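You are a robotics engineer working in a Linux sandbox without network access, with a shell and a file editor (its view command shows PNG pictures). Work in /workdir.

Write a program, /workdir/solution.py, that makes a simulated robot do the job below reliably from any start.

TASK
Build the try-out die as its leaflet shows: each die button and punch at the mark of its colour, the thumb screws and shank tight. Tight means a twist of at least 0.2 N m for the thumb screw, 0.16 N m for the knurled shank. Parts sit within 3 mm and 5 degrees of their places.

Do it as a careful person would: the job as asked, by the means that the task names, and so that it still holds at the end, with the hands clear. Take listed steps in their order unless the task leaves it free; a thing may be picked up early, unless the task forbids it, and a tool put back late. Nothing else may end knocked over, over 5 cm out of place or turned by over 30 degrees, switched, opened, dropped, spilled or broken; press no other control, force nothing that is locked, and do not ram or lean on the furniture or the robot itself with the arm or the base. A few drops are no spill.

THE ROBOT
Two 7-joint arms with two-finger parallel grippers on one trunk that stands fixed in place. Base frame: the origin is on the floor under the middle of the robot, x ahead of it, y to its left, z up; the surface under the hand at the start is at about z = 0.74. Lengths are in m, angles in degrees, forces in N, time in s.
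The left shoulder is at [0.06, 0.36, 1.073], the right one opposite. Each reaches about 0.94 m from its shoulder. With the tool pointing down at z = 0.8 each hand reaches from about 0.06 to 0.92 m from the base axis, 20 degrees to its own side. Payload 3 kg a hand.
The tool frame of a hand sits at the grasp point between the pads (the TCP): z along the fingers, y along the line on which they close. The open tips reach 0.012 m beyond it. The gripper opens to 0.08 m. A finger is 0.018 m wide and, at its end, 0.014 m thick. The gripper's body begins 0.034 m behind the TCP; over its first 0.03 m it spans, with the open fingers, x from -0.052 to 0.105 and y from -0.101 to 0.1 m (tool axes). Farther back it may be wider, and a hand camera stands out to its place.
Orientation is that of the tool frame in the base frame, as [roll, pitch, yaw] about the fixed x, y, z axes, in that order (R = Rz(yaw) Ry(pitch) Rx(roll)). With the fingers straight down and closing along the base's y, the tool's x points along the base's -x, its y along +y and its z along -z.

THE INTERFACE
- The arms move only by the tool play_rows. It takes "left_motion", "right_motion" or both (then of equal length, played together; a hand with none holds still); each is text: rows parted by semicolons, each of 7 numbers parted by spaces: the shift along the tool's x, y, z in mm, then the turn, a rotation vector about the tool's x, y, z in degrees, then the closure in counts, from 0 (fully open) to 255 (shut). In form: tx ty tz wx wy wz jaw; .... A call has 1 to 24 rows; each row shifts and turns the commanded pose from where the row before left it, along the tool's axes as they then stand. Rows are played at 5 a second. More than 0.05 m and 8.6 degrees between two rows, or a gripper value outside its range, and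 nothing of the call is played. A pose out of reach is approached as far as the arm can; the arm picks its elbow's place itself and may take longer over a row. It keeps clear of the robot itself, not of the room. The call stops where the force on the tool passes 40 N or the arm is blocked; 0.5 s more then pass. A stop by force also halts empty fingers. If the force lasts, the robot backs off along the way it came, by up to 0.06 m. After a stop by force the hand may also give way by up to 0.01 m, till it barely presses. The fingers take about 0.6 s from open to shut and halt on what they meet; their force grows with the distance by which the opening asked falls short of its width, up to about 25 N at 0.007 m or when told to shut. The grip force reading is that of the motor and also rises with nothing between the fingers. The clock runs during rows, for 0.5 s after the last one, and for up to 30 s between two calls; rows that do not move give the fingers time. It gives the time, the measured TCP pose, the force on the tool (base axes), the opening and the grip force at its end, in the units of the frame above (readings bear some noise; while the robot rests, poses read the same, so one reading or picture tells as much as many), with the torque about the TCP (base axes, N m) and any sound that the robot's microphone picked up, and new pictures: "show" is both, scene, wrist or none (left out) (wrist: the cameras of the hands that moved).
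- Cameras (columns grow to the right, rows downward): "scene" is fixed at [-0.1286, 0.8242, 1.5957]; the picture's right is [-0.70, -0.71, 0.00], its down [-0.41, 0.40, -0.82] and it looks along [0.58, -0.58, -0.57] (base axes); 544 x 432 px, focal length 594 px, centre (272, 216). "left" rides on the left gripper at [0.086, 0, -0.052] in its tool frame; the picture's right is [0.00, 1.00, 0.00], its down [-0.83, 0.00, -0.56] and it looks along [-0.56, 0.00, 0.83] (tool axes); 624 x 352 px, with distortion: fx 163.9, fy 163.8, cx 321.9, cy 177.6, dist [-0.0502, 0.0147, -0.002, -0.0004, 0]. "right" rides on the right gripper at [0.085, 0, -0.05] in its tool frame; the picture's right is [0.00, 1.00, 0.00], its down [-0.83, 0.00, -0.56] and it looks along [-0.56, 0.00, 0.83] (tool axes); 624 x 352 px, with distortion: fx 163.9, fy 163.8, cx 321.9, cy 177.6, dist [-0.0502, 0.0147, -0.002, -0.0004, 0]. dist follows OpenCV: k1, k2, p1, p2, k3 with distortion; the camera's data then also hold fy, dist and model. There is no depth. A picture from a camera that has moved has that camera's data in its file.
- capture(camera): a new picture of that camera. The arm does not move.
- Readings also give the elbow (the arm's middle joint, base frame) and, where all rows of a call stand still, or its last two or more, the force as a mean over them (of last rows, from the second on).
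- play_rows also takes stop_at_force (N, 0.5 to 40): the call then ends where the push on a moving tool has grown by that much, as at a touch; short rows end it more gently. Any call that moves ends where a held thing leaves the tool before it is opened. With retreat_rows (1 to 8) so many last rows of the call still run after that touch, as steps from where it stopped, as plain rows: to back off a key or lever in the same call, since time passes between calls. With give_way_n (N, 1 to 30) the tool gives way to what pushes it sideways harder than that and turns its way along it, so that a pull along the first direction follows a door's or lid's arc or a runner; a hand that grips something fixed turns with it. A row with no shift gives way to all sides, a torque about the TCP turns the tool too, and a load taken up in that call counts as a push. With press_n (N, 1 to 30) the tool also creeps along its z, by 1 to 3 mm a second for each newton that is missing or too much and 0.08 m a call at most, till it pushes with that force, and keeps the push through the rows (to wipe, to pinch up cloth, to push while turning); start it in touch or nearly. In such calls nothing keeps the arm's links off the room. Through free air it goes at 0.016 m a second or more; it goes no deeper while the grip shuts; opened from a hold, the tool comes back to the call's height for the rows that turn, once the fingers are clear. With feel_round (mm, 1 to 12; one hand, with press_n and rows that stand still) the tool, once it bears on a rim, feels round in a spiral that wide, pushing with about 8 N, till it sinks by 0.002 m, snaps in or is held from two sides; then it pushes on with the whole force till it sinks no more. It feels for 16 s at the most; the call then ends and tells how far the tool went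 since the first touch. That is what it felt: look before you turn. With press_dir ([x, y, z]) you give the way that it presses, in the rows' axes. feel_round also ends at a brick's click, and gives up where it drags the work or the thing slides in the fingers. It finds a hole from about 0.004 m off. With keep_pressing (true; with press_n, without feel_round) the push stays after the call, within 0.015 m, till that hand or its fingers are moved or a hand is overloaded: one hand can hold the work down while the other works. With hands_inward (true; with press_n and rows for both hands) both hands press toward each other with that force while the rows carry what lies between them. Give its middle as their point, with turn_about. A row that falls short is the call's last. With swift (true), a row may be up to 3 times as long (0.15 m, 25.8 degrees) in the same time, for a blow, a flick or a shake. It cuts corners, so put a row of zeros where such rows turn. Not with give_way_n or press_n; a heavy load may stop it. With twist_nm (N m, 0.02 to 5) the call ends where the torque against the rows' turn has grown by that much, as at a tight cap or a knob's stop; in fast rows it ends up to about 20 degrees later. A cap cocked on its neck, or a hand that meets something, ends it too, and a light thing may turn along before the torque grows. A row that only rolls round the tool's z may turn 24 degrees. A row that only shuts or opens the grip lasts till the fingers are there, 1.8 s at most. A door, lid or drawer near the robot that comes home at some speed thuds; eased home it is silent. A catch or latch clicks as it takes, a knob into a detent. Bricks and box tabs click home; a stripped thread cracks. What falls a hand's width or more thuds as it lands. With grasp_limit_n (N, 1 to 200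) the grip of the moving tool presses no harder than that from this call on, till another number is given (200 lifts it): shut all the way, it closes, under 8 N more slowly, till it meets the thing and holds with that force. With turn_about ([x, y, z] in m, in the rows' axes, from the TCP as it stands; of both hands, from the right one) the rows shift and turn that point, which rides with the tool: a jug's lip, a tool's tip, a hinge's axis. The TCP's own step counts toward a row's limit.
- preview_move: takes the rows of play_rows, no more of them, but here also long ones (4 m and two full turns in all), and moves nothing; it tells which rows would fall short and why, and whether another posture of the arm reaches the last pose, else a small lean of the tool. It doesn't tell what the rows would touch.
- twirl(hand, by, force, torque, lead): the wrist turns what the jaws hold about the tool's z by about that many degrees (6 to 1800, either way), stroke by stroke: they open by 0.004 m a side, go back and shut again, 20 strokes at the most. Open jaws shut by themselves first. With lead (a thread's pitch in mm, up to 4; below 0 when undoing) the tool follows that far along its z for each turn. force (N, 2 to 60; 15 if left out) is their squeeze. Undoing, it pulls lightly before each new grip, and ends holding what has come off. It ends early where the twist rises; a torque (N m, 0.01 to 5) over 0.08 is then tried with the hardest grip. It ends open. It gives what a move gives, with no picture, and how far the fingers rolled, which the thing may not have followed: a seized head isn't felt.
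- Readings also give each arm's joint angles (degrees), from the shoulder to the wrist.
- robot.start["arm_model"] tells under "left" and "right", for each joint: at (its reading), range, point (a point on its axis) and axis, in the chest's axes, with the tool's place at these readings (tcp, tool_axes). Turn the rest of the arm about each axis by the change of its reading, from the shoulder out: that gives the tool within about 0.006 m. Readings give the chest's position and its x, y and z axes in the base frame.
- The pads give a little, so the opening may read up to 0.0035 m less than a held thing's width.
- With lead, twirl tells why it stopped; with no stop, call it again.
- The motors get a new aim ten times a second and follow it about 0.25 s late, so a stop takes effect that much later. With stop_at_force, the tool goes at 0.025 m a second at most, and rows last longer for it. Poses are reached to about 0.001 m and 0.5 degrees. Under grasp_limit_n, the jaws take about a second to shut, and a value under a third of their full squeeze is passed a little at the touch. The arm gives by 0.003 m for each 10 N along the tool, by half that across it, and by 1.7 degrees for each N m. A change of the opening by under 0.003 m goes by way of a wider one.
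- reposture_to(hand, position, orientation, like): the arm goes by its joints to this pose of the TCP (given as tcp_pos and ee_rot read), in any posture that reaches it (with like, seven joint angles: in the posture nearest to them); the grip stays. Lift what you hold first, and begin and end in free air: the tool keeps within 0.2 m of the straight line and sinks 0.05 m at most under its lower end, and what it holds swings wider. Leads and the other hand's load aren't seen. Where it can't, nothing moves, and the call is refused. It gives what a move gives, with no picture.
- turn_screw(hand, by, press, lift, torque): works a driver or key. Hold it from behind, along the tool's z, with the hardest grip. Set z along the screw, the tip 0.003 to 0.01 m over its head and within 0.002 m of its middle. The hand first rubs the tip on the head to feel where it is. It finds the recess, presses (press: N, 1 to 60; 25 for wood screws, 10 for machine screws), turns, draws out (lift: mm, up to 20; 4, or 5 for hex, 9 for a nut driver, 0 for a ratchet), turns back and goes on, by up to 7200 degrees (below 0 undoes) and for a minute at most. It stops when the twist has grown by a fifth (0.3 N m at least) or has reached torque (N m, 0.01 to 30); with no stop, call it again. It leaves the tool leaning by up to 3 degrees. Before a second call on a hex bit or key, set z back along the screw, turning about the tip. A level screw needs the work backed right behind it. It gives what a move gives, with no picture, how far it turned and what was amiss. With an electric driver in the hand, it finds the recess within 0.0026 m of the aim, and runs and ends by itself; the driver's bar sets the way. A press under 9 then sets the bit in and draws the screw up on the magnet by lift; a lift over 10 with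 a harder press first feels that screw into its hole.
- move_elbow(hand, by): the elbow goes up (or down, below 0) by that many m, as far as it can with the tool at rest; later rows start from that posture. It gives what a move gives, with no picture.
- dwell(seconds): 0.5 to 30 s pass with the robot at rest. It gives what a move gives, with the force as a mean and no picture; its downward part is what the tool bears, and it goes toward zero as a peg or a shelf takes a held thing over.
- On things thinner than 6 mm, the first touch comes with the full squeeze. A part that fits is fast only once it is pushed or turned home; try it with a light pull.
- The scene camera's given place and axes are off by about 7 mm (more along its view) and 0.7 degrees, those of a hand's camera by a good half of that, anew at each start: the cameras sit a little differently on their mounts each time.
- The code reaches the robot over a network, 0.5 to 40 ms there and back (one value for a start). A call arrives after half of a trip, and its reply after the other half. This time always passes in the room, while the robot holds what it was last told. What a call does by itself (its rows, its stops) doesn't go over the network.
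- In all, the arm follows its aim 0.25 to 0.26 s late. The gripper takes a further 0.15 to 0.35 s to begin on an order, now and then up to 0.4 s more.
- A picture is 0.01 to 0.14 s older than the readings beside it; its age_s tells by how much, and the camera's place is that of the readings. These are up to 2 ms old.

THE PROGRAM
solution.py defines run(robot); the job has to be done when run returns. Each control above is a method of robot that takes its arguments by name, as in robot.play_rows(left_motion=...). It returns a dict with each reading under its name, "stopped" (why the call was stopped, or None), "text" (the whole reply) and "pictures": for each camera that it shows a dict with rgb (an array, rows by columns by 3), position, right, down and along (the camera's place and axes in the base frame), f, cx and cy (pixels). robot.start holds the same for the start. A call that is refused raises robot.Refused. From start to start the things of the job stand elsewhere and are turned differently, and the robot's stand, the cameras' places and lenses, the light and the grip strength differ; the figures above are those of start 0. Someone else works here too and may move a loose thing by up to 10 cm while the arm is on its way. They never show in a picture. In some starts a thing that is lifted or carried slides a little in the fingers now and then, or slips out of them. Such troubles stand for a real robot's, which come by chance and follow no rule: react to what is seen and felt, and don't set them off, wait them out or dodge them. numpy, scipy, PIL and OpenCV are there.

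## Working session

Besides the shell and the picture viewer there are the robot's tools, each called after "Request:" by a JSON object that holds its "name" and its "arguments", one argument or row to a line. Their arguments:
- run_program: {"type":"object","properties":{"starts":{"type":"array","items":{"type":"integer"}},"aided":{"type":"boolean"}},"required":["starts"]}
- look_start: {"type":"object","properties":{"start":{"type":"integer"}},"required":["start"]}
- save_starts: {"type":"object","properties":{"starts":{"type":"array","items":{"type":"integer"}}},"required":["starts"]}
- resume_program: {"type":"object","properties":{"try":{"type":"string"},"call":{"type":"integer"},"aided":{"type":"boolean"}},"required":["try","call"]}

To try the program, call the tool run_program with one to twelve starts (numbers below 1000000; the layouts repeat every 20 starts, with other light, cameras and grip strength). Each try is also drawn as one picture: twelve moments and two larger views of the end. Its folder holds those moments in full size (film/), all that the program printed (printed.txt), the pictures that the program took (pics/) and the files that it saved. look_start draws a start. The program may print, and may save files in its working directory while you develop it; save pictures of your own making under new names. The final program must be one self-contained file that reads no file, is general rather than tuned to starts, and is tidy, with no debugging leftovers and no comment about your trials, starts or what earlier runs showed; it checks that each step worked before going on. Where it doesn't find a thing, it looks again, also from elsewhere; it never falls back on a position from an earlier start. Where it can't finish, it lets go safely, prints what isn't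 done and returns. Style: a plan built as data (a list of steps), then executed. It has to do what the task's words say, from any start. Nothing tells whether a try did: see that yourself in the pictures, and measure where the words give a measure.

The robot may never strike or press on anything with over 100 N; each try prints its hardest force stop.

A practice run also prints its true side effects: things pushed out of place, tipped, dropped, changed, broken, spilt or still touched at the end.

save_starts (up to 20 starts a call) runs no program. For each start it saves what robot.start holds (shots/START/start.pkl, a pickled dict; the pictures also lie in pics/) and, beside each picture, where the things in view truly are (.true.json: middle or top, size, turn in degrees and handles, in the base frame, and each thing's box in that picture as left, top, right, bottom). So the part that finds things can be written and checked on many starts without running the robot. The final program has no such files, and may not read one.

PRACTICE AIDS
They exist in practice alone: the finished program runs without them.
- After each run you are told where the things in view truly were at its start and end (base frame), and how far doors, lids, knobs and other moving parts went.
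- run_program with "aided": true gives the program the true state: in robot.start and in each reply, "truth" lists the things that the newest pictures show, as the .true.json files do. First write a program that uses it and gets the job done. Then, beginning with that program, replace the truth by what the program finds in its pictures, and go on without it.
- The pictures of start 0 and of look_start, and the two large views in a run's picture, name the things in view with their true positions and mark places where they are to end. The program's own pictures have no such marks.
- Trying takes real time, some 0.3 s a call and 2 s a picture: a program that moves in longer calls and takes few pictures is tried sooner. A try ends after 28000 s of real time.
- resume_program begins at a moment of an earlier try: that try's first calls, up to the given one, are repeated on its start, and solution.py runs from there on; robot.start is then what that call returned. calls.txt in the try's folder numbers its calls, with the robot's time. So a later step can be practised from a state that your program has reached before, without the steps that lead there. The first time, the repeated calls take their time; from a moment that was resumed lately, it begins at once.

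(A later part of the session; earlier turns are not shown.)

```bash
cd /workdir && cat src/70_job.py
```

```text
# ------------------------------------------------------------------ the job

@dataclasses.dataclass(frozen=True)
class Seat:
    """Where a part belongs, in mm on the part that carries it."""

    kind: Kind
    carrier: Kind
    x: float
    z: float
    slide: float  # how far it goes down from where it first engages
    fall: float   # how much of that it may go by itself
    thread: float = 0  # how far it is then screwed in

    def pose(self, scene):
        return next(body.pose for body in scene.die if body.kind is self.carrier) @ frame((self.x * MM, 0, self.z * MM))

    def target(self, scene):
        return Target.at(Body(self.kind, self.pose(scene)), self.slide * MM, self.fall * MM)

    def holds(self, part, scene):
        """Whether that part sits here, the right way round."""
        poses = self.target(scene).poses
        off = part.middle - apply(poses[0], part.shape.middle)
        off[2] -= np.clip(off[2], -self.thread * MM, 0)
        turned, tilted = (min(angle_between(part.pose[:3, axis], pose[:3, axis]) for pose in poses) for axis in (0, 2))
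        return norm(off) < 2.8 * MM and (tilted < 10 if self.kind.is_round else max(turned, tilted) < 3)


class Job:
    """The robot at work. Each step checks its outcome and raises Trouble where that is not right."""

    def __init__(self, robot):
        self.robot, self.arms = robot, [Arm(robot, "left"), Arm(robot, "right")]
        self.scene = None
        self.glances = []   # the first views, in which the bench is sought
        self.fitted = {}    # the part in each seat
        self.sought = 0     # how many parts were still missing after the last search
        self.origin = None  # where the part in the hand came from

    # moving

    def travel(self, arm, target):
        """Brings a hand to a pose through free air, once the other one is out of the way."""
        if target is not arm.rest:
            self.rest([other for other in self.arms if other is not arm])
            if abs(arm.joints[2]) > 75 and not arm.load:
                with contextlib.suppress(Trouble):
                    self.rest([arm])
                if arm.pose[2, 3] > arm.rest[2, 3] - 0.08:
                    with contextlib.suppress(self.robot.Refused):
                        arm.untwist()
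        self.reach(arm, target)

    def reach(self, arm, target):
        arm.move(*route(arm, target, self.scene), pace=0.012 if arm.load else 0.03)
        if arm.stopped:
            raise Trouble(arm.stopped)
        arm.raise_elbow()
        arm.settle(target, 4 * MM)
        if mismatch(arm.pose, target) > 8 * MM:
            raise Trouble(f"the {arm.name} hand fell short")

    def rest(self, arms=None):
        for arm in arms or self.arms:
            if not arm.at_rest:
                self.travel(arm, arm.rest)

    def back_off(self, arm):
        """Lifts a hand out from among the things, by the way that keeps it clearest of them."""
        directions = UP, -arm.pose[:3, 2], UP - arm.pose[:3, 2], UP - self.scene.bench.pose[:3, 0]
        shifts = [0 * UP] + [unit(direction) * run for run in (0.02, 0.04, 0.07, 0.11) for direction in directions]
        ways = [np.array([arm.pose, *along_lines([arm.pose, shifted(arm.pose, shift)], 8 * MM, 8)]) for shift in shifts]
        bodies = self.scene.bodies()
        costs = [np.minimum(crowding(hand(arm.width), way, bodies, True)[1:], 15).sum() / 3 + 20 * norm(shift)
                 for way, shift in zip(ways, shifts)]
        costs += trouble_at(arm, hand(OPEN, 2.5) + hand(arm.width, 2.5), np.array([way[-1] for way in ways]), bodies)
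        if np.argmin(costs) and not arm.at_rest:
            arm.play(ways[np.argmin(costs)][1:])

    # looking

    def look_from(self, stations):
        """A view from each of these places over the bench, with the camera turned by the angle given with it."""
        bench, views = self.scene.bench.pose, []
        for arm, (place, yaw) in itertools.product(self.arms, stations):
            eye = apply(bench, place)
            if arm is min(self.arms, key=lambda arm: arm.distance(eye)):
                poses = np.array([frame(eye, bench[:3, :3]) @ turn("z", angle) for angle in (yaw, -yaw, 0)])
                poses = np.concatenate([poses, shifted(poses, UP * 0.04)]) @ DOWN @ frame(-arm.camera.mount[:3, 3])
                for pose in poses[trouble_at(arm, hand(OPEN, 2.5), poses, self.scene.bodies()) < 3][:1]:
                    arm.grip(OPEN)
                    self.travel(arm, pose)
                    views.append(arm.look())
        return views

    def overview(self, scatter=0.0):
        """Views of the whole bench, from over its front edge and from over its middle."""
        shift = DICE.uniform(-scatter, scatter, 3) * (0.5, 1, 0.2)
        front = [(shift + (-0.21, y, 0.21), yaw) for y, yaw in zip(np.arange(-0.5, 0.51, 0.2), itertools.cycle((-25, 25)))]
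        middle = [(shift + (0, y, 0.23), -90 if y > 0.05 else 90) for y in np.arange(0.58, -0.5, -0.145)]
        return self.look_from(front + middle)

    def look_at(self, place, count=3):
        """Close views of a place, each from another side."""
        arm, views = min(self.arms, key=lambda arm: max(arm.distance(place), 0.7) + 0.08 * arm.at_rest), []
        arm.grip(OPEN)
        for _ in range(count):
            self.travel(arm, viewpoint(arm, place, self.scene, views))
            views.append(arm.look())
        return views

    def survey(self):
        """Finds the bench roughly, then from nearer to its ends, and then all that is on it."""
        for arm in self.arms:
            if self.glances and not self.scene:
                arm.move(nudged(arm.pose, step_between(arm.pose, arm.rest) / 3), stop_at_force=10)
        self.glances += [arm.look() for arm in self.arms]
        self.scene = Scene(self.glances)
        self.scene = Scene(self.glances + self.look_from([((-0.25, y, 0.3), 0) for y in (0.35, -0.35)]))
        views = self.overview()
        self.scene.find_fixtures(views)
        self.scene.find_parts(views)

    def search(self, kind):
        """Looks over the whole bench and, if that shows no part of this kind, closer at whatever has its colour."""
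        scene, views = self.scene, self.overview(0.07)
        scene.find_die(views)
        places = scene.find_parts(views)[kind.colour]
        for place in [place for place in places if all(part.distance(place) > 0.01 for part in scene.loose)][:3]:
            if not scene.loose_of(kind):
                scene.find_parts(self.look_at(place), place, 0.12)
        self.sought = scene.missing

    def inspect(self, kind, near):
        """The loose part of this kind that is nearest to a place, just seen close up, and the views of it."""
        scene = self.scene
        for _ in range(4):
            self.sought = min(self.sought, scene.missing)
            if scene.missing > self.sought or not scene.loose_of(kind):
                self.search(kind)
            if not (known := scene.loose_of(kind)):
                break
            expected = min(known, key=lambda part: norm(part.middle - near))
            views = self.look_at(expected.sight)
            if scene.die[0].distance(expected.middle) < 0.1 and norm((expected.middle - scene.die[0].middle)[:2]) < 0.11:
                scene.find_die(views)
            scene.find_parts(views, expected.middle, 0.12)
            for part in sorted(scene.loose_of(kind), key=lambda part: norm(part.middle - expected.middle)):
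                if part not in known and norm(part.middle - expected.middle) < 0.04:
                    return part, views
            scene.loose = [part for part in scene.loose if part is not expected]
        raise Trouble(f"no {kind.name} is to be seen")

    # handling

    def forget_snags(self):
        for arm in self.arms:
            arm.snags.clear()

    def take(self, part, views, transfer):
        """Grips a part, after a last look at it, and lifts it."""
        arm, scene = transfer.arm, self.scene
        arm.grip(transfer.opening)
        arm.snags.append(transfer.grasp)
        self.travel(arm, shifted(transfer.grasp, transfer.way_in[-1]))
        view, before = arm.look(), part.middle
        if likeness(part, [Backdrop(view, scene.bodies(but=[part]))]) < -0.05:
            raise Trouble(f"the {part.kind.name} is no longer where it was")
        align([([part], freedom(1, 1))], [*views, view, view], scene.bodies(), (2, 1.5))
        grasp = shifted(transfer.grasp, part.middle - before)
        way = [shifted(grasp, shift) for shift in transfer.way_in]
        arm.settle(way[-1], 1.2 * MM)
        arm.move(*way[-2::-1], grasp, pace=5 * MM, stop_at_force=8)
        if not arm.stopped:
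            arm.settle(grasp, 0.8 * MM)
        if mismatch(arm.pose, grasp) > 3 * MM:
            raise Trouble(f"something is in the way of the fingers at the {part.kind.name}")
        arm.grip(0)
        if not -3.5 * MM < arm.width - transfer.width < (2 if part.kind.is_round else 0.8) * MM:
            arm.grip(transfer.opening)
            raise Trouble(f"the fingers did not close on the {part.kind.name}")
        offset = (inverse(arm.pose) @ grasp)[:3, 3] * (1, 0, 1)
        arm.load = Body(part.kind, shifted(transfer.hold, offset))
        self.origin = Target.at(part, transfer.way_out[-1][2] - 0.015, 5 * MM)
        scene.loose.remove(part)
        self.forget_snags()
        arm.move(*(shifted(grasp, shift) for shift in transfer.way_out), pace=4 * MM)
        if arm.stopped:
            arm.snags.append(grasp)
            raise Trouble(arm.stopped)
        self.check_load(arm)

    def check_load(self, arm):
        """Looks whether the part has slid in the fingers, and if so how it sits now. Gives the view."""
        view, seen = arm.look(), arm.held
        if seen.kind.is_round:
            free, slides = freedom(0.1, 0.1, 1), np.outer((-3, -6, -10, -14) if seen.kind.stands else (-3, -6), UP)
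        else:
            free = freedom(1, 0.2, 1, 0.3, 2, 0.2, arm.pose[:3, :3])
            slides = np.outer((-12, -8, -4, 4, 8, 12), arm.pose[:3, 0])
        lock_on([seen], free, [view], [], [shifted(seen.pose, slide * MM) for slide in slides])
        ends = [seen.shape.low * UP, seen.shape.high * UP] if seen.kind.is_round else [seen.shape.low, seen.shape.high]
        if norm(apply(seen.pose, ends) - apply(arm.held.pose, ends)).max() > 2.5 * MM:
            arm.load.pose = inverse(arm.pose) @ seen.pose
        return view

    def enter_tip(self, arm, entry, depth):
        """Tries a slim part at one spot after another till its tip goes in. Dragged along, it would swing between the pads."""
        spots = lattice(range(-8, 9, 2), (-1.5, 0, 1.5), [0]).reshape(-1, 3) * MM
        spots = apply(turn("z", heading(entry[:, 1]) + 90), spots[np.argsort(norm(spots * (1, 3, 0)))])
        for spot in spots:
            over = shifted(entry, spot)
            arm.settle(shifted(over, UP * 3 * MM))
            arm.move(shifted(over, -UP * depth), pace=2 * MM, give_way_n=2, stop_at_force=6)
            if arm.pose[2, 3] < entry[2, 3] - depth + 4.5 * MM:
                return True
            arm.move(shifted(arm.pose, UP * 5 * MM), pace=5 * MM)
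        return False

    def lower(self, arm, goal, slide, fall):
        """Lowers the held part to a pose, feeling round where it stays on a rim. Tells whether it got there."""
        tool = shifted(goal @ inverse(arm.load.pose), UP * fall)
        entry = shifted(tool, UP * (slide - fall))
        if arm.load.kind.stands or not slide:
            arm.settle(shifted(entry, UP * 3 * MM))
        elif not self.enter_tip(arm, entry, min(slide - fall, 26 * MM)):
            return False
        aim, spirals = tool, [4, 8, 8] if slide else []
        while True:
            start = arm.pose
            arm.move(shifted(aim, UP * (tool[2, 3] - aim[2, 3] - 0.5 * MM)), pace=2 * MM, give_way_n=2, stop_at_force=10)
            if arm.pose[2, 3] < tool[2, 3] + np.clip((slide - fall) / 3, 2 * MM, 5 * MM):
                return norm((arm.pose - tool)[:2, 3]) < 12 * MM
            if arm.pose[2, 3] > start[2, 3] - MM:
                if not spirals:
                    return False
                if arm.pose[2, 3] > entry[2, 3] - 3 * MM and norm((arm.pose - tool)[:2, 3]) > 2 * MM:
                    arm.move(shifted(arm.pose, UP * 3 * MM), shifted(tool, UP * (arm.pose - tool)[2, 3] + UP * 2 * MM))
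                arm.play([arm.pose] * 5, press_n=8, feel_round=spirals.pop(0), press_dir=(-arm.pose[2, :3]).tolist())
            aim = arm.pose

    def let_go(self, arm, goal):
        """Opens the fingers a little and lifts them off the part, which is then expected at that pose."""
        part, arm.load = arm.held, None
        arm.grip(min(arm.width + 10 * MM, OPEN))
        self.scene.loose.append(part)
        self.back_off(arm)
        part.pose = goal

    def put(self, arm, place):
        """Brings the held part to a seat or to another target, and lets it go there."""
        scene, name, on_die = self.scene, arm.load.kind.name, isinstance(place, Seat)
        for _ in range(3):
            target = place.target(scene) if on_die else place
            cost, index, fall = plan_release(arm, arm.load.pose, arm.width, target, scene.bodies())
            if cost >= BLOCKED:
                raise Trouble(f"there is no room to put the {name} down as it is held")
            above = shifted(target.poses[index], UP * (target.slide + 0.015))
            self.travel(arm, above @ inverse(arm.load.pose))
            view = self.check_load(arm)
            if on_die:
                scene.confirm_die(view, arm.held)
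                target = place.target(scene)
            if mismatch(above, arm.held.pose) < 8 * MM:
                if self.lower(arm, target.poses[index], target.slide, fall) or not target.slide or place is self.origin:
                    return self.let_go(arm, target.poses[index])
                arm.move(shifted(arm.pose, UP * (view.tool - arm.pose)[2, 3]), pace=4 * MM, give_way_n=2)
        raise Trouble(f"the {name} does not go in")

    def hand_over(self, giver, taker, hold):
        """Passes a plate to the other hand, which waits just short of it and is to hold it so."""
        kind, grasp = giver.load.kind, giver.held.pose @ inverse(hold)
        taker.settle(grasp, 0.8 * MM)
        if mismatch(taker.pose, grasp) < 3 * MM:
            taker.grip(0)
        if passed := abs(taker.width - kind.shape.size[1]) < 2 * MM:
            giver.load, taker.load = None, Body(kind, hold)
        empty = giver if passed else taker
        empty.grip(0.06)
        empty.move(empty.pose @ STAND_OFF, pace=0.01)
        if not passed:
            raise Trouble(f"the {taker.name} hand did not get the {kind.name}")

    def turn_over(self, arm, plate):
        """Rights a plate that lay on its back or edge. The other hand turns it by its end; then it goes back where it lay."""
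        (helper,), load = set(self.arms) - {arm}, arm.load
        load.pose = load.pose @ turn("z", 180 * (load.pose[0, 0] > 0))
        centred = frame(-plate.shape.boxes[0].mean(1))
        by_end = frame(UP * (plate.shape.high[0] - 5 * MM)) @ turn("y", 90) @ centred
        grasp, righted = by_end @ inverse(load.pose), facing_up(load, -UP)
        spin = grasp @ righted @ inverse(by_end)
        self.travel(arm, plan_meeting(arm, grasp, helper, spin, self.scene) @ grasp)
        self.check_load(arm)
        helper.grip(0.06)
        self.reach(helper, arm.held.pose @ inverse(by_end) @ STAND_OFF)
        self.hand_over(arm, helper, by_end)
        helper.swivel(helper.pose @ spin)
        self.hand_over(helper, arm, frame(axes=righted[:3, :3]) @ centred)
        self.origin = Target.at(Body(plate.kind, facing_up(plate, UP)), self.origin.slide, self.origin.fall)
        self.put(arm, self.origin)

    def push(self, part, transfer):
        """Pushes a part along with the shut fingers."""
        arm, start, (shift,) = transfer.arm, transfer.grasp, transfer.way_out
        arm.grip(0)
        arm.snags.append(start)
        self.travel(arm, shifted(start, transfer.way_in[-1]))
        arm.settle(start, 1.2 * MM)
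        if not arm.stopped:
            arm.move(shifted(start, shift), shifted(start, shift - unit(shift) * 4 * MM), pace=3 * MM, stop_at_force=15)
            part.pose = shifted(part.pose, (arm.pose - start)[:3, 3] * (1, 1, 0))
            self.forget_snags()
        self.back_off(arm)
        arm.grip(0.02)

    def advance(self, part, views, seat=None, detours=0, waiting=()):
        """Takes a part to its seat, else to an open place, else pushes it free; or first puts aside what is in the way.

        detours: how often it has been moved already. waiting: the parts that this one is in the way of.
        """
        scene = self.scene
        goals = [(0, seat.target(scene))] if seat else []
        goals += [(7 + 2 * detours, target) for target in resting_places(part, scene, waiting)]
        if overturned := not part.kind.is_round and part.tilt > 55:
            goals = [(0, Target.at(part, 0, 0))]
        others = [other for other in scene.loose if other not in (part, *waiting) and len(waiting) < 2]
        tidied = scene.bodies(but=[part, *others]) + [Body(other.kind, other.pose, movable=True) for other in others]
        for plan, aim, bodies in (plan_best, goals, scene.bodies(but=[part])), (plan_best, goals, tidied), (plan_push, scene, tidied):
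            transfer = plan(self.arms, part, aim, bodies)
            if transfer.cost >= BLOCKED:
                continue
            for other in in_the_way(transfer, others) if bodies is tidied else []:
                return self.advance(*self.inspect(other.kind, other.middle), waiting=(part, *waiting))
            if not transfer.target:
                return self.push(part, transfer)
            if bodies is not tidied:
                self.take(part, views, transfer)
                if overturned:
                    return self.turn_over(transfer.arm, part)
                return self.put(transfer.arm, seat if seat and transfer.target is goals[0][1] else transfer.target)
        raise Trouble(f"the {part.kind.name} can neither be gripped nor pushed free")

    # the steps

    def draw_shoe(self):
        """Draws the shoe by its posts to where the hands that bring the parts reach it well."""
        scene, shoe = self.scene, self.scene.die[0]
        for _ in range(3):
            if not (drag := plan_drag(self.arms, scene)):
                return
            post, shift = drag
            grasps, bodies = shifted(SPINS @ DOWN, apply(shoe.pose, post + UP * 0.085)), scene.bodies(but=[shoe])
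            costs = np.array([trouble_at(arm, hand(0.03, 2), grasps, bodies)
                              + trouble_at(arm, hand(0.03, 2), shifted(grasps, shift), bodies)
                              + np.abs(grasps[:, :3, 0] @ unit(shift)) + norm(grasps[:, :3, 0] - arm.pose[:3, 0]) / 5
                              for arm in self.arms])
            if costs.min() >= BLOCKED:
                return
            arm, grasp = self.arms[costs.min(1).argmin()], grasps[costs.min(0).argmin()]
            self.travel(arm, shifted(grasp, UP * 0.05))
            scene.find_die([arm.look()])
            top = apply(shoe.pose, post + UP * 0.085)
            if norm(top - grasp[:3, 3]) < 5 * MM:
                arm.grip(0.03)
                arm.move(frame(top, grasp[:3, :3]), pace=5 * MM, stop_at_force=10)
                arm.grip(0)
                if arm.width > 8 * MM:
                    for by in UP * 7 * MM, shift / 2, shift / 2, -UP * 6 * MM:
                        if not arm.stopped:
                            arm.move(shifted(arm.pose, by), pace=5 * MM)
                    shoe.pose = shifted(shoe.pose, (arm.pose[:3, 3] - top) * (1, 1, 0))
                arm.grip(0.03)
                arm.move(shifted(arm.pose, UP * 0.06), pace=0.01)
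            scene.find_die(self.look_at(shoe.sight))

    def fit(self, seat):
        """Goes on till a part is seen to sit in its seat."""
        scene = self.scene
        for detours in range(8):
            part, views = self.inspect(seat.kind, seat.pose(scene)[:3, 3])
            if not seat.holds(part, scene):
                self.advance(part, views, seat, detours)
                part = scene.loose[-1]
                if part.kind is not seat.kind or not seat.holds(part, scene):
                    continue
                views = self.look_at(part.sight)
                scene.find_die(views)
                part.pose = seat.pose(scene) @ turn("z", heading((inverse(seat.pose(scene)) @ part.pose)[:, 0]))
                if not scene.went_down(part, views):
                    continue
            scene.loose.remove(part)
            scene.die.append(part)
            level = seat.pose(scene)[2, 3]
            level = np.clip(part.pose[2, 3], level - seat.thread * MM, level)
            part.pose = frame((*part.middle[:2], level)) @ turn("z", heading(part.pose[:, 0]))
            self.fitted[seat] = part
            return
        raise Trouble(f"the {seat.kind.name} does not come to sit in its place")

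    def tighten(self, seat, lead, tight):
        """Twirls a threaded part in till the twist is well over what counts as tight, and looks whether it is down."""
        if seat not in self.fitted:
            self.fit(seat)
        scene, part = self.scene, self.fitted[seat]
        top = np.r_[seat.pose(scene)[:2, 3], part.hull[:, 2].max()]
        grasps = shifted(SPINS @ DOWN, top - UP * 2 * MM)
        costs = np.array([trouble_at(arm, hand(0.036), grasps, scene.bodies()) + 10 * arm.distance(top)
                          + np.abs(arm.linkage.solve(grasps)[0][:, 6] + 45) / 60 for arm in self.arms])
        arm, grasp = self.arms[costs.min(1).argmin()], grasps[costs.min(0).argmin()]
        self.travel(arm, shifted(grasp, UP * 0.03))
        arm.grip(0.036)
        arm.settle(grasp)
        twist = max((arm.twirl(1.5 * tight, lead) for _ in range(5) if not arm.stopped), default=0)
        arm.grip(0.04)
        self.back_off(arm)
        views = self.look_at(top)
        scene.find_die(views)
        before, part.pose = part.pose, shifted(seat.pose(scene), -UP * seat.thread * MM)
        if twist < 1.15 * tight or not scene.went_down(part, views):
            part.pose = before
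            scene.die.remove(part)
            scene.loose.append(self.fitted.pop(seat))
            raise Trouble(f"the {part.kind.name} is not tight")

    def recover(self):
        """Puts down what a hand still holds, gets the hands clear and looks where the die stands."""
        calm = contextlib.suppress(Trouble, self.robot.Refused)
        for arm in self.arms:
            for target in [self.origin, *resting_places(arm.held, self.scene)] if arm.load else []:
                with calm:
                    if arm.load and not arm.is_shut:
                        self.put(arm, target)
            with calm:
                if arm.load and not arm.is_shut:
                    arm.move(shifted(arm.pose, UP * (BENCH_Z - arm.pose[2, 3])), pace=4 * MM, stop_at_force=8)
            with calm:
                if arm.load:
                    self.let_go(arm, shifted(arm.held.pose, UP * (BENCH_Z + 0.02 - arm.held.middle[2])))
                elif self.scene:
                    self.back_off(arm)
        with calm:
            if self.scene and self.scene.die:
                self.scene.find_die(self.look_at(self.scene.die[0].sight, 2))

    def attempt(self, step):
        for _ in range(8):
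            try:
                step.action(self, *step.arguments)
                return True
            except (Trouble, self.robot.Refused) as trouble:
                print(f"{step.name}: {trouble}")
                self.recover()
        return False


Step = collections.namedtuple("Step", "name action arguments", defaults=[()])

SCREW_SEATS = [Seat(SCREW, TOP_PLATE, x, -2, 18, 6, 6) for x in SCREW_HOLES]
SHANK_SEAT = Seat(SHANK, TOP_PLATE, 0, 19, 7, 1, 3)
SEATS = [
    *(Seat(kind, SHOE, x, 14, 8, 4) for kind, x in zip(BUTTONS, STATIONS)),
    *(Seat(COLLAR, SHOE, x, 22, 82, 48) for x in POSTS),
    Seat(GUIDE_PLATE, SHOE, 0, 38, 66, 12),
    *(Seat(SPRING, SHOE, x, 48, 56, 20) for x in POSTS),
    Seat(PUNCH_PLATE, SHOE, 0, 78, 26, 2),
    *(Seat(kind, GUIDE_PLATE, x, 1.5, 51, 8) for kind, x in zip(PUNCHES, STATIONS)),
    Seat(TOP_PLATE, PUNCH_PLATE, 0, 12, 8, 2),
    *SCREW_SEATS,
]
PLAN = [
    Step("find the parts", Job.survey),
    Step("bring the die shoe within reach", Job.draw_shoe),
    *(Step(f"fit the {seat.kind.name}", Job.fit, (seat,)) for seat in SEATS),
    *(Step("tighten the thumb screw", Job.tighten, (seat, 1.0, 0.2)) for seat in SCREW_SEATS),
    Step("fit the knurled shank", Job.fit, (SHANK_SEAT,)),
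    Step("tighten the knurled shank", Job.tighten, (SHANK_SEAT, 1.25, 0.16)),
    Step("take the hands away", Job.rest),
]


def run(robot):
    job = Job(robot)
    for index, step in enumerate(PLAN):
        if not job.attempt(step):
            print("Not done: " + "; ".join(step.name for step in PLAN[index:-1]))
            job.attempt(PLAN[-1])
            return
    print("The die is built.")
```

Request:
{"name": "run_program", "arguments": {
  "starts": [22,3,18],
  "aided": true
}}

```text
start 22: the program ran to its end; ended at 996 s after 477 calls; force stops 0; side effects: none; picture: runs/027_start22/film.png
truly, at the start (base frame, m): die shoe middle [0.658, -0.281, 0.792], turned -101.0 degrees; gold die button middle [0.525, 0.166, 0.748], turned -92.0 degrees; gold punch middle [0.798, 0.161, 0.769], turned 85.0 degrees; black die button middle [0.578, 0.264, 0.762], turned -78.0 degrees; black punch middle [0.806, 0.093, 0.769], turned 97.0 degrees; silver die button middle [0.613, 0.199, 0.762], turned -174.0 degrees; silver punch middle [0.771, 0.239, 0.769], turned -85.0 degrees; brass collar middle [0.544, -0.188, 0.748], turned 153.0 degrees; die spring middle [0.631, 0.117, 0.767], turned -25.0 degrees; brass collar middle [0.533, 0.246, 0.748], turned -42.0 degrees; die spring middle [0.657, -0.005, 0.755], turned 100.0 degrees; guide plate middle [0.765, -0.537, 0.767], turned -91.0 degrees; punch plate middle [0.621, -0.535, 0.768], turned -91.0 degrees; top plate middle [0.693, -0.536, 0.775], turned -91.0 degrees; thumb screw middle [0.641, -0.052, 0.761], turned -131.0 degrees; thumb screw middle [0.725, 0.072, 0.773], turned 50.0 degrees
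truly, at the end (base frame, m): die shoe middle [0.65, -0.214, 0.792], turned -91.0 degrees; gold die button middle [0.525, 0.166, 0.748], turned -92.0 degrees; gold punch middle [0.798, 0.161, 0.769], turned 85.0 degrees; black die button middle [0.578, 0.264, 0.762], turned -78.0 degrees; black punch middle [0.806, 0.093, 0.769], turned 97.0 degrees; silver die button middle [0.613, 0.199, 0.762], turned -174.0 degrees; silver punch middle [0.771, 0.239, 0.769], turned -85.0 degrees; brass collar middle [0.544, -0.188, 0.748], turned 153.0 degrees; die spring middle [0.631, 0.117, 0.767], turned -25.0 degrees; brass collar middle [0.533, 0.246, 0.748], turned -42.0 degrees; die spring middle [0.657, -0.005, 0.755], turned 100.0 degrees; guide plate middle [0.763, -0.537, 0.767], turned 89.0 degrees; punch plate middle [0.62, -0.535, 0.768], turned 89.0 degrees; top plate middle [0.692, -0.536, 0.775], turned -91.0 degrees; thumb screw middle [0.641, -0.052, 0.761], turned -131.0 degrees; thumb screw middle [0.725, 0.072, 0.773], turned 50.0 degrees
cpu 169 1 ['The die is built.']

start 3: the program ran to its end; ended at 1614 s after 767 calls; force stops 0; side effects: none; picture: runs/027_start3/film.png
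truly, at the start (base frame, m): die shoe middle [0.276, -0.598, 0.792], turned 54.0 degrees; gold die button middle [0.521, -0.266, 0.762], turned -20.0 degrees; gold punch middle [0.748, -0.371, 0.769], turned 128.0 degrees; black die button middle [0.66, -0.181, 0.75], turned -21.0 degrees; black punch middle [0.605, -0.437, 0.781], turned -87.0 degrees; silver die button middle [0.536, -0.223, 0.75], turned -7.0 degrees; silver punch middle [0.741, -0.28, 0.769], turned -50.0 degrees; brass collar middle [0.612, -0.148, 0.748], turned -45.0 degrees; die spring middle [0.768, -0.305, 0.755], turned -68.0 degrees; brass collar middle [0.394, -0.348, 0.748], turned -103.0 degrees; die spring middle [0.789, -0.364, 0.755], turned -47.0 degrees; guide plate middle [0.168, -0.882, 0.767], turned -142.0 degrees; punch plate middle [0.079, -0.769, 0.768], turned -142.0 degrees; top plate middle [0.123, -0.825, 0.775], turned -142.0 degrees; thumb screw middle [0.506, -0.398, 0.773], turned -123.0 degrees; thumb screw middle [0.458, -0.515, 0.752], turned 136.0 degrees
truly, at the end (base frame, m): die shoe middle [0.296, -0.614, 0.792], turned 40.0 degrees; gold die button middle [0.521, -0.266, 0.762], turned -20.0 degrees; gold punch middle [0.748, -0.371, 0.769], turned 128.0 degrees; black die button middle [0.66, -0.181, 0.75], turned -21.0 degrees; black punch middle [0.605, -0.437, 0.781], turned -87.0 degrees; silver die button middle [0.536, -0.223, 0.75], turned -7.0 degrees; silver punch middle [0.741, -0.28, 0.769], turned -50.0 degrees; brass collar middle [0.612, -0.148, 0.748], turned -45.0 degrees; die spring middle [0.768, -0.305, 0.755], turned -68.0 degrees; brass collar middle [0.394, -0.348, 0.748], turned -103.0 degrees; die spring middle [0.789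, -0.364, 0.755], turned -47.0 degrees; guide plate middle [0.169, -0.886, 0.767], turned 38.0 degrees; punch plate middle [0.08, -0.768, 0.768], turned 38.0 degrees; top plate middle [0.123, -0.826, 0.775], turned -142.0 degrees; thumb screw middle [0.506, -0.398, 0.773], turned -123.0 degrees; thumb screw middle [0.458, -0.515, 0.752], turned 136.0 degrees
cpu 353 3 ['_right: the left hand did not get the guide plate', 'The die is built.']

start 18: the program ran to its end; ended at 610 s after 293 calls; force stops 0; side effects: none; picture: runs/027_start18/film.png
truly, at the start (base frame, m): die shoe middle [0.635, 0.001, 0.792], turned 63.0 degrees; gold die button middle [0.53, 0.303, 0.75], turned 162.0 degrees; gold punch middle [0.708, 0.348, 0.758], turned -179.0 degrees; black die button middle [0.583, 0.433, 0.762], turned -90.0 degrees; black punch middle [0.785, 0.294, 0.769], turned -65.0 degrees; silver die button middle [0.615, 0.39, 0.762], turned 157.0 degrees; silver punch middle [0.712, 0.497, 0.746], turned -176.0 degrees; brass collar middle [0.561, 0.508, 0.748], turned -146.0 degrees; die spring middle [0.812, 0.409, 0.755], turned -47.0 degrees; brass collar middle [0.524, -0.087, 0.748], turned -75.0 degrees; die spring middle [0.61, 0.524, 0.755], turned 177.0 degrees; guide plate middle [0.723, -0.34, 0.767], turned -90.0 degrees; punch plate middle [0.579, -0.34, 0.768], turned -90.0 degrees; top plate middle [0.822, -0.329, 0.753], turned -146.0 degrees; thumb screw middle [0.631, 0.248, 0.775], turned -90.0 degrees; thumb screw middle [0.647, 0.167, 0.761], turned 59.0 degrees
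truly, at the end (base frame, m): die shoe middle [0.633, 0.023, 0.792], turned 69.0 degrees; gold die button middle [0.53, 0.303, 0.75], turned 162.0 degrees; gold punch middle [0.708, 0.348, 0.758], turned -179.0 degrees; black die button middle [0.583, 0.433, 0.762], turned -90.0 degrees; black punch middle [0.785, 0.294, 0.769], turned -65.0 degrees; silver die button middle [0.615, 0.39, 0.762], turned 157.0 degrees; silver punch middle [0.712, 0.497, 0.746], turned -176.0 degrees; brass collar middle [0.561, 0.508, 0.748], turned -146.0 degrees; die spring middle [0.812, 0.409, 0.755], turned -47.0 degrees; brass collar middle [0.524, -0.087, 0.748], turned -75.0 degrees; die spring middle [0.61, 0.524, 0.755], turned 177.0 degrees; guide plate middle [0.723, -0.34, 0.767], turned -90.0 degrees; punch plate middle [0.579, -0.34, 0.768], turned -90.0 degrees; top plate middle [0.718, 0.165, 0.753], turned 72.0 degrees; thumb screw middle [0.631, 0.248, 0.775], turned -90.0 degrees; thumb screw middle [0.656, 0.161, 0.749], turned 18.0 degrees
cpu 179 5 ['_right: stopped in row 16 (left hand): the held thing left t', "CRASH n(T)>2 and T[-1]==T[-2]==T[-3]) or _S['t']>3500: raise"]
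```

```bash
cd /workdir; for s in 22 3 18; do echo == $s; grep "SEEN\|PRINT" runs/027_start$s/log.txt | cut -c1-220; done; cat dev/lg.sh; cat dev/ops.sh
```

```text
== 22
 271.2  SEEN top plate [ 692.2 -535.6  778.3] y88.9 t179.7 err [-0.7  0.4  0.3] trueT 180
 376.1  SEEN top plate [ 691.6 -536.4  761.8] y89.0 t0.0 err [-0.4 -0.4 -0.2] trueT 0
 629.6  SEEN guide plate [ 769.2 -536.7  782.1] y88.9 t90.4 err [ 0.2 -0.6  0. ] trueT 90
 741.6  SEEN guide plate [ 763.2 -537.8  762.1] y88.6 t0.0 err [ 0.2 -0.8  0.1] trueT 0
 868.2  SEEN punch plate [ 620.8 -535.6  774.4] y88.9 t178.2 err [ 0.  -0.6  0.4] trueT 180
 985.7  SEEN punch plate [ 620.5 -535.1  761.8] y-91.0 t0.0 err [ 0.5 -0.1 -0.2] trueT 0
 995.6  PRINT The die is built.
== 3
 281.5  SEEN top plate [ 122.4 -825.8  778.1] y38.0 t179.7 err [0.4 0.1 0.1] trueT 180
 401.0  SEEN top plate [ 122.8 -825.8  762. ] y38.0 t0.0 err [-0.2  0.2 -0. ] trueT 0
 655.1  PRINT _right: no guide plate is to be seen
 880.4  SEEN guide plate [ 140.4 -911.   782.8] y-142.2 t95.2 err [-29.7 -25.1   0.4] trueT 90
 943.3  PRINT _right: the left hand did not get the guide plate
1224.1  SEEN guide plate [ 173.3 -889.3  781.9] y37.8 t89.8 err [ 0.2 -0.4 -0.1] trueT 90
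1345.1  SEEN guide plate [ 168.3 -886.3  762.1] y37.8 t0.0 err [-0.7 -0.3  0.1] trueT 0
1484.5  SEEN punch plate [  79.6 -768.6  774.3] y-142.3 t179.9 err [-0.4  0.4  0.3] trueT 180
1602.1  SEEN punch plate [  80.1 -768.3  761.9] y-142.1 t0.0 err [ 0.1 -0.3 -0.1] trueT 0
1613.8  PRINT The die is built.
== 18
 240.3  PRINT _spoil: there is no room to put the top plate down as it is held
 432.2  SEEN top plate [727.5 198.2 770.3] y73.9 t174.7 err [ 0.6 -0.6  4.3] trueT 174
 469.1  SEEN top plate [723.5 186.1 770.3] y73.4 t176.3 err [ 1.  -0.2  4.3] trueT 177
 504.1  SEEN top plate [719.8 174.5 770.2] y73.1 t176.3 err [ 1.5 -0.   4.2] trueT 177
 504.1  PRINT _right: the top plate can neither be gripped nor pushed free
 531.3  SEEN top plate [719.5 174.2 770.1] y73.0 t177.5 err [ 0.7 -0.2  4.1] trueT 177
 531.3  PRINT _right: the top plate can neither be gripped nor pushed free
 556.3  SEEN top plate [719.5 174.5 770.4] y73.0 t177.4 err [0.7 0.  4.4] trueT 177
 596.9  SEEN top plate [716.6 161.  769.8] y74.7 t178.1 err [-0.2  0.4  3.8] trueT 178
 610.2  PRINT _right: stopped in row 16 (left hand): the held thing left the tool; the commanded pose is now the measured one
# usage: lg.sh run start from to [q]   (q: hide motion lines)
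f=/workdir/runs/$1_start$2/log.txt
sed -e 's/\(left\|right\) joints allow[^]]*\]//; s/stops so far: [0-9]*, the hardest at [0-9]* N//; s/!! *$//; s/the force on the tool//; s/(the readings.*//; s/; the commanded.*//; s/  */ /g; s/\. / /g; s/ ([0-9].[0-9]s)$//' $f | awk -v a=$3 -v b=$4 '$1>=a && $1<=b' | grep -v 'lock_on.*0\.[5-9]\|holds False\|missing \[\]' | { if [ -n "$5" ]; then grep -v ' view [0-9]' | grep -v 'play_[^!]*$\|move_\|find_die\|confirm_\|let_go$\|put$'; else cat; fi; } | cut -c1-170
# ops.sh RUN: one line of the handling steps for each start
for d in /workdir/runs/$1_*; do echo "${d##*start}: $(awk '/ take | push /{s=$2=="push"?"P:":"";for(i=3;i<=NF;i++)s=s substr($i,1,1);printf "%s ",s} /overview/{printf "O "} /feel_/{printf "~"} /lower False/{printf "L!%d ",$1} /went_down False/{printf "W!%d ",$1} /PRINT/&&!/built/{printf "T!%d ",$1} /leant/{printf "LEANT%d ",$1} /is built/{printf "OK %d",$1}' $d/log.txt)"; done
```

View /workdir/runs/027_start18/film.png

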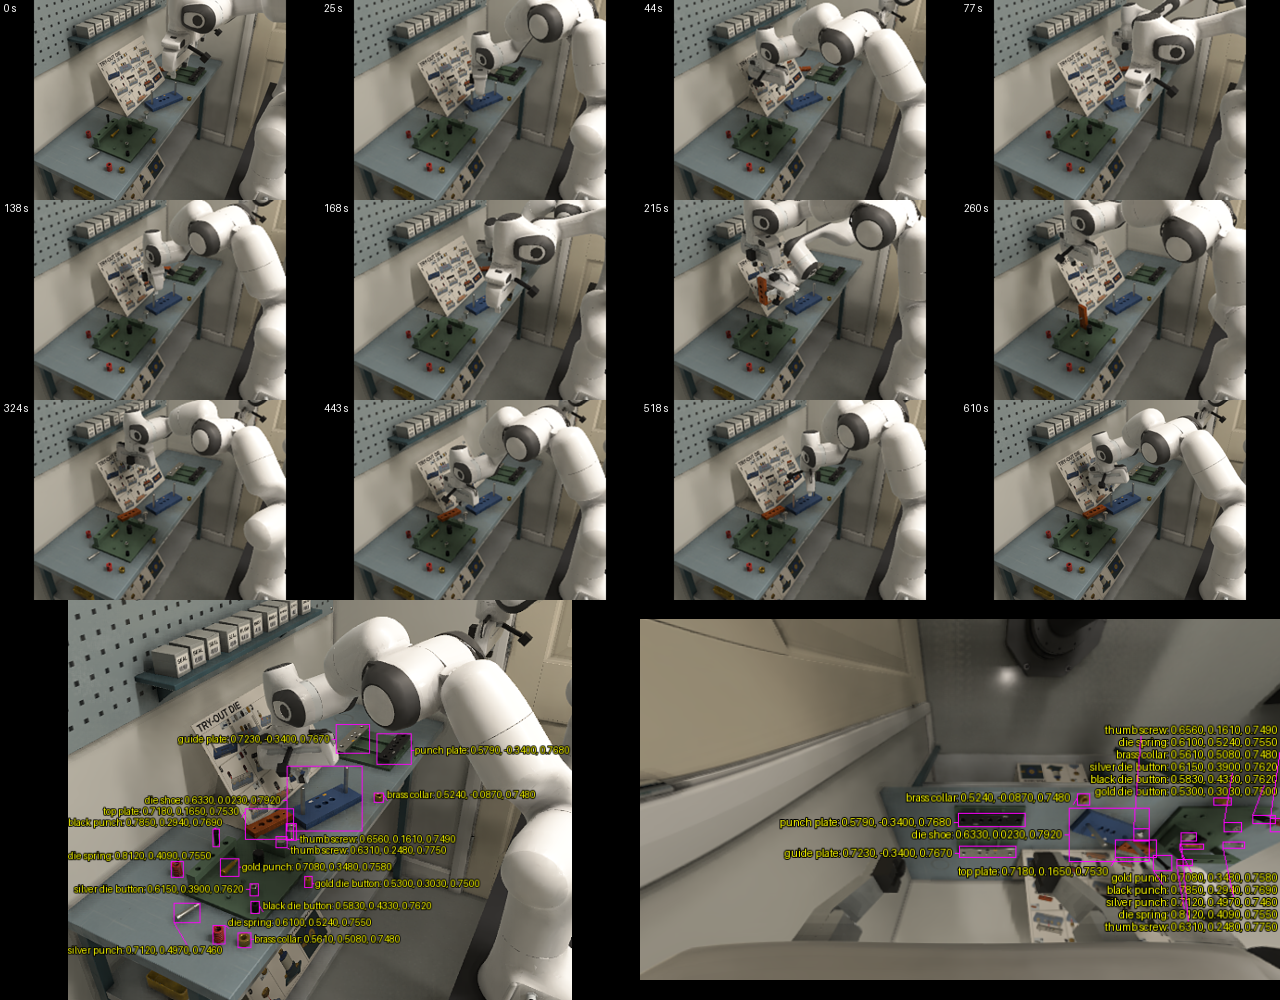

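```bash
cd /workdir && sh dev/lg.sh 027 18 160 275 | grep -v " view " | head -80
```

```text
 164.5  play_ r 21 [ 821.6 -400 832 ] F [-0.8, -0.1, -0.1] w 80.0 [ 7 58 -16 66 15 58 80.]
 167.9  play_ r 6 [ 765.3 -388.2 837.2] F [0.2, 0.2, 0.2] w 80.0 [ 27 48 -30 94 -5 39 86.]
 168.9 lock_on guide plate 0.43
 168.9 plan_transfer top plate [ 822 -328.7 740 ] y33.8 t0.0 err [0 0.3 0 ] trueT 0 right cost 1.6 lean 0 hold [-0 0 15.] y180.0 t180.0 out [ 0 0 30.]
 168.9 take top plate
 173.7  play_ r 1 [ 765.3 -388.2 836.8] F [-0.2, 0.9, -0.2] w 53.7 [ 27 48 -30 94 -5 39 86.]
 179.6  play_ r 24 [ 816.5 -328.2 788 ] F [0.0, 0.5, 0.1] w 53.7 [ -1 60 6 68 -6 53 -28.]
 180.3  play_ r 1 [ 821.9 -328.5 785.9] F [1.1, 0.5, 0.0] w 53.7 [ -1 61 6 65 -6 54 -29.]
 183.9  play_ r 9 stop_=8 [ 821.7 -329 754.9] F [0.4, -0.1, -0.1] w 53.7
 185.6  play_ r 1 [ 821.7 -329 755 ] F [-0.7, -0.3, 2.3] w 40.0 [ -1 65 5 63 -6 52 -29.]
 188.1  play_ r 10 [ 821.7 -328.6 785.1] F [0.6, 0.4, -2.3] w 40.0 [ -1 61 6 65 -6 54 -29.]
 189.1 check_load top plate [ 822 -328.4 770 ] y34.1 t0.1 err [ 0 -0.4 0 ] trueT 0 hold [-0.4 0 15 ] y180.0 t180.0
 196.2  play_ r 24 [ 676.6 -145.7 825.4] F [0.1, -0.2, -1.8] w 40.0 [-17 41 36 118 10 6 -47.]
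 201.6  play_ r 24 [705.3 96.7 911.7] F [0.1, 0.1, -2.2] w 40.0 [-14 70 62 98 -0 -7 -60.]
 206.4  play_ r 21 [679.2 290.8 964.3] F [-0.1, -0.3, -2.5] w 40.0 [ 9 99 93 63 20 3 -120.]
 209.0  move_ r 1 by=0.11691244205583362 [678.8 291.2 964.1] F [-0.1, 0.7, -2.1] w 40.0
 210.0 check_load top plate [683 305.5 964.8] y-152.5 t90.3 err [0.5 0 0.7] trueT 90 hold [-0.4 0 15 ] y180.0 t180.0
 211.3  play_ l 1 [ 358.4 395.1 1072.1] F [0.0, -1.2, -0.2] w 60.0 [-14 -47 7 159 6 68 -12.]
 214.7  play_ l 14 [ 680.4 296.8 1081.9] F [-0.7, -0.4, -1.0] w 60.0 [-19 14 27 101 -7 67 85.]
 218.2  play_ l 15 stop_=10 [ 681.3 297.6 1021.1] F [-0.6, 0.1, 0.4] w 60.0
 218.9  play_ l 1 stop_=10 [ 679.7 297.9 1021.1] F [1.0, 0.6, 0.2] w 60.0
 219.6  play_ l 1 stop_=10 [ 681.2 297.3 1022.1] F [0.6, 0.0, 0.0] w 60.0
 220.3  play_ l 1 stop_=10 [ 680.4 297.6 1021.3] F [-0.2, -0.9, -0.3] w 60.0
 221.9  play_ l 1 [ 680.7 297.4 1021.3] F [0.3, 0.7, -0.2] w 39.8 [-20 17 28 106 -10 59 87.]
 223.1  play_ r 1 [679.2 291.1 964.4] F [-0.1, 0.4, -0.4] w 59.9 [ 29 65 26 57 113 34 -145.]
 225.4  play_ r 9 [663.4 233 964 ] F [0.5, -0.6, -0.5] w 59.9 [ 19 54 29 77 118 40 -154.]
 230.7  play_ l 24 [ 679.9 297.8 1021.3] F [-0.4, 0.3, -0.1] w 39.8 [-42 24 54 105 -22 61 -84.]
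 231.4  play_ l 1 [ 680.2 297.5 1021.1] F [0.0, 0.0, -0.3] w 39.8 [-42 24 54 105 -22 61 -85.]
 235.1  play_ r 16 stop_=10 [680.6 297.6 964.1] F [-0.1, -0.3, 0.3] w 59.9
 236.9  play_ r 1 [680.6 297.7 964.6] F [-0.1, -0.4, 0.6] w 39.9 [ 30 66 26 54 112 33 -143.]
 238.0  play_ l 1 [ 680.2 297.5 1022.3] F [-0.2, 0.7, -0.5] w 59.8 [-42 24 54 105 -22 61 -85.]
 240.3  play_ l 9 [ 679.5 297.4 1081.6] F [0.6, 0.8, 0.1] w 59.8 [-43 20 56 101 -18 68 -88.]
 240.3 put
 240.3 PRINT _spoil: there is no room to put the top plate down as it is held
 240.3 recover
 240.3 put
 240.3 put
 246.4  play_ r 24 stop_=8 [681.5 297.1 883.2] F [-0.4, -2.0, -0.2] w 39.9 !! stopped in row 24 (right hand): changed by as much as was asked
 246.4 let_go
 248.0  play_ r 1 [681.3 297 883.8] F [-1.0, -3.5, 2.6] w 49.8 [ 32 76 24 46 111 35 -144.]
 251.0  play_ r 11 [668.4 249.5 932.6] F [1.0, 1.1, 0.4] w 49.8 [ 21 61 29 71 116 39 -154.]
 251.9  play_ l 1 [ 679.6 297.4 1081.5] F [0.6, 0.2, -0.8] w 79.9 [-43 20 55 101 -18 68 -88.]
 257.6  play_ r 24 [ 437.1 -232.6 1092.1] F [0.6, -0.3, 0.4] w 49.8 [-13 -33 21 148 39 64 -50.]
 259.8  play_ r 8 [ 359.3 -395.5 1072.8] F [-0.5, 0.9, -0.2] w 49.8 [-32 -50 23 158 18 71 -24.]
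 260.8  move_ r 1 by=0.016933025809465763 [ 359.3 -395.8 1073 ] F [0.8, -0.3, -1.0] w 49.8
 264.6  play_ l 16 [623.5 -51.6 889.3] F [-0.2, 0.4, -0.2] w 79.9 [ 4 47 41 89 -34 58 -36.]
 265.9  move_ l 1 by=0.027491313699840925 [623.9 -51.5 888.9] F [-0.3, -0.2, 0.2] w 79.9
 268.7  play_ l 5 [561.4 -19.6 889.9] F [1.4, 0.2, 0.4] w 79.9 [ 18 28 20 109 -14 45 -29.]
 269.7 find_die die shoe [624.7 18.2 740 ] y72.5 t0.0 err [ 0.7 0.2 -0.5] trueT 0
 273.0  play_ l 12 [699.5 234.6 867 ] F [-0.2, 0.0, 0.4] w 79.9 [ -2 33 14 104 -11 44 -56.]
```

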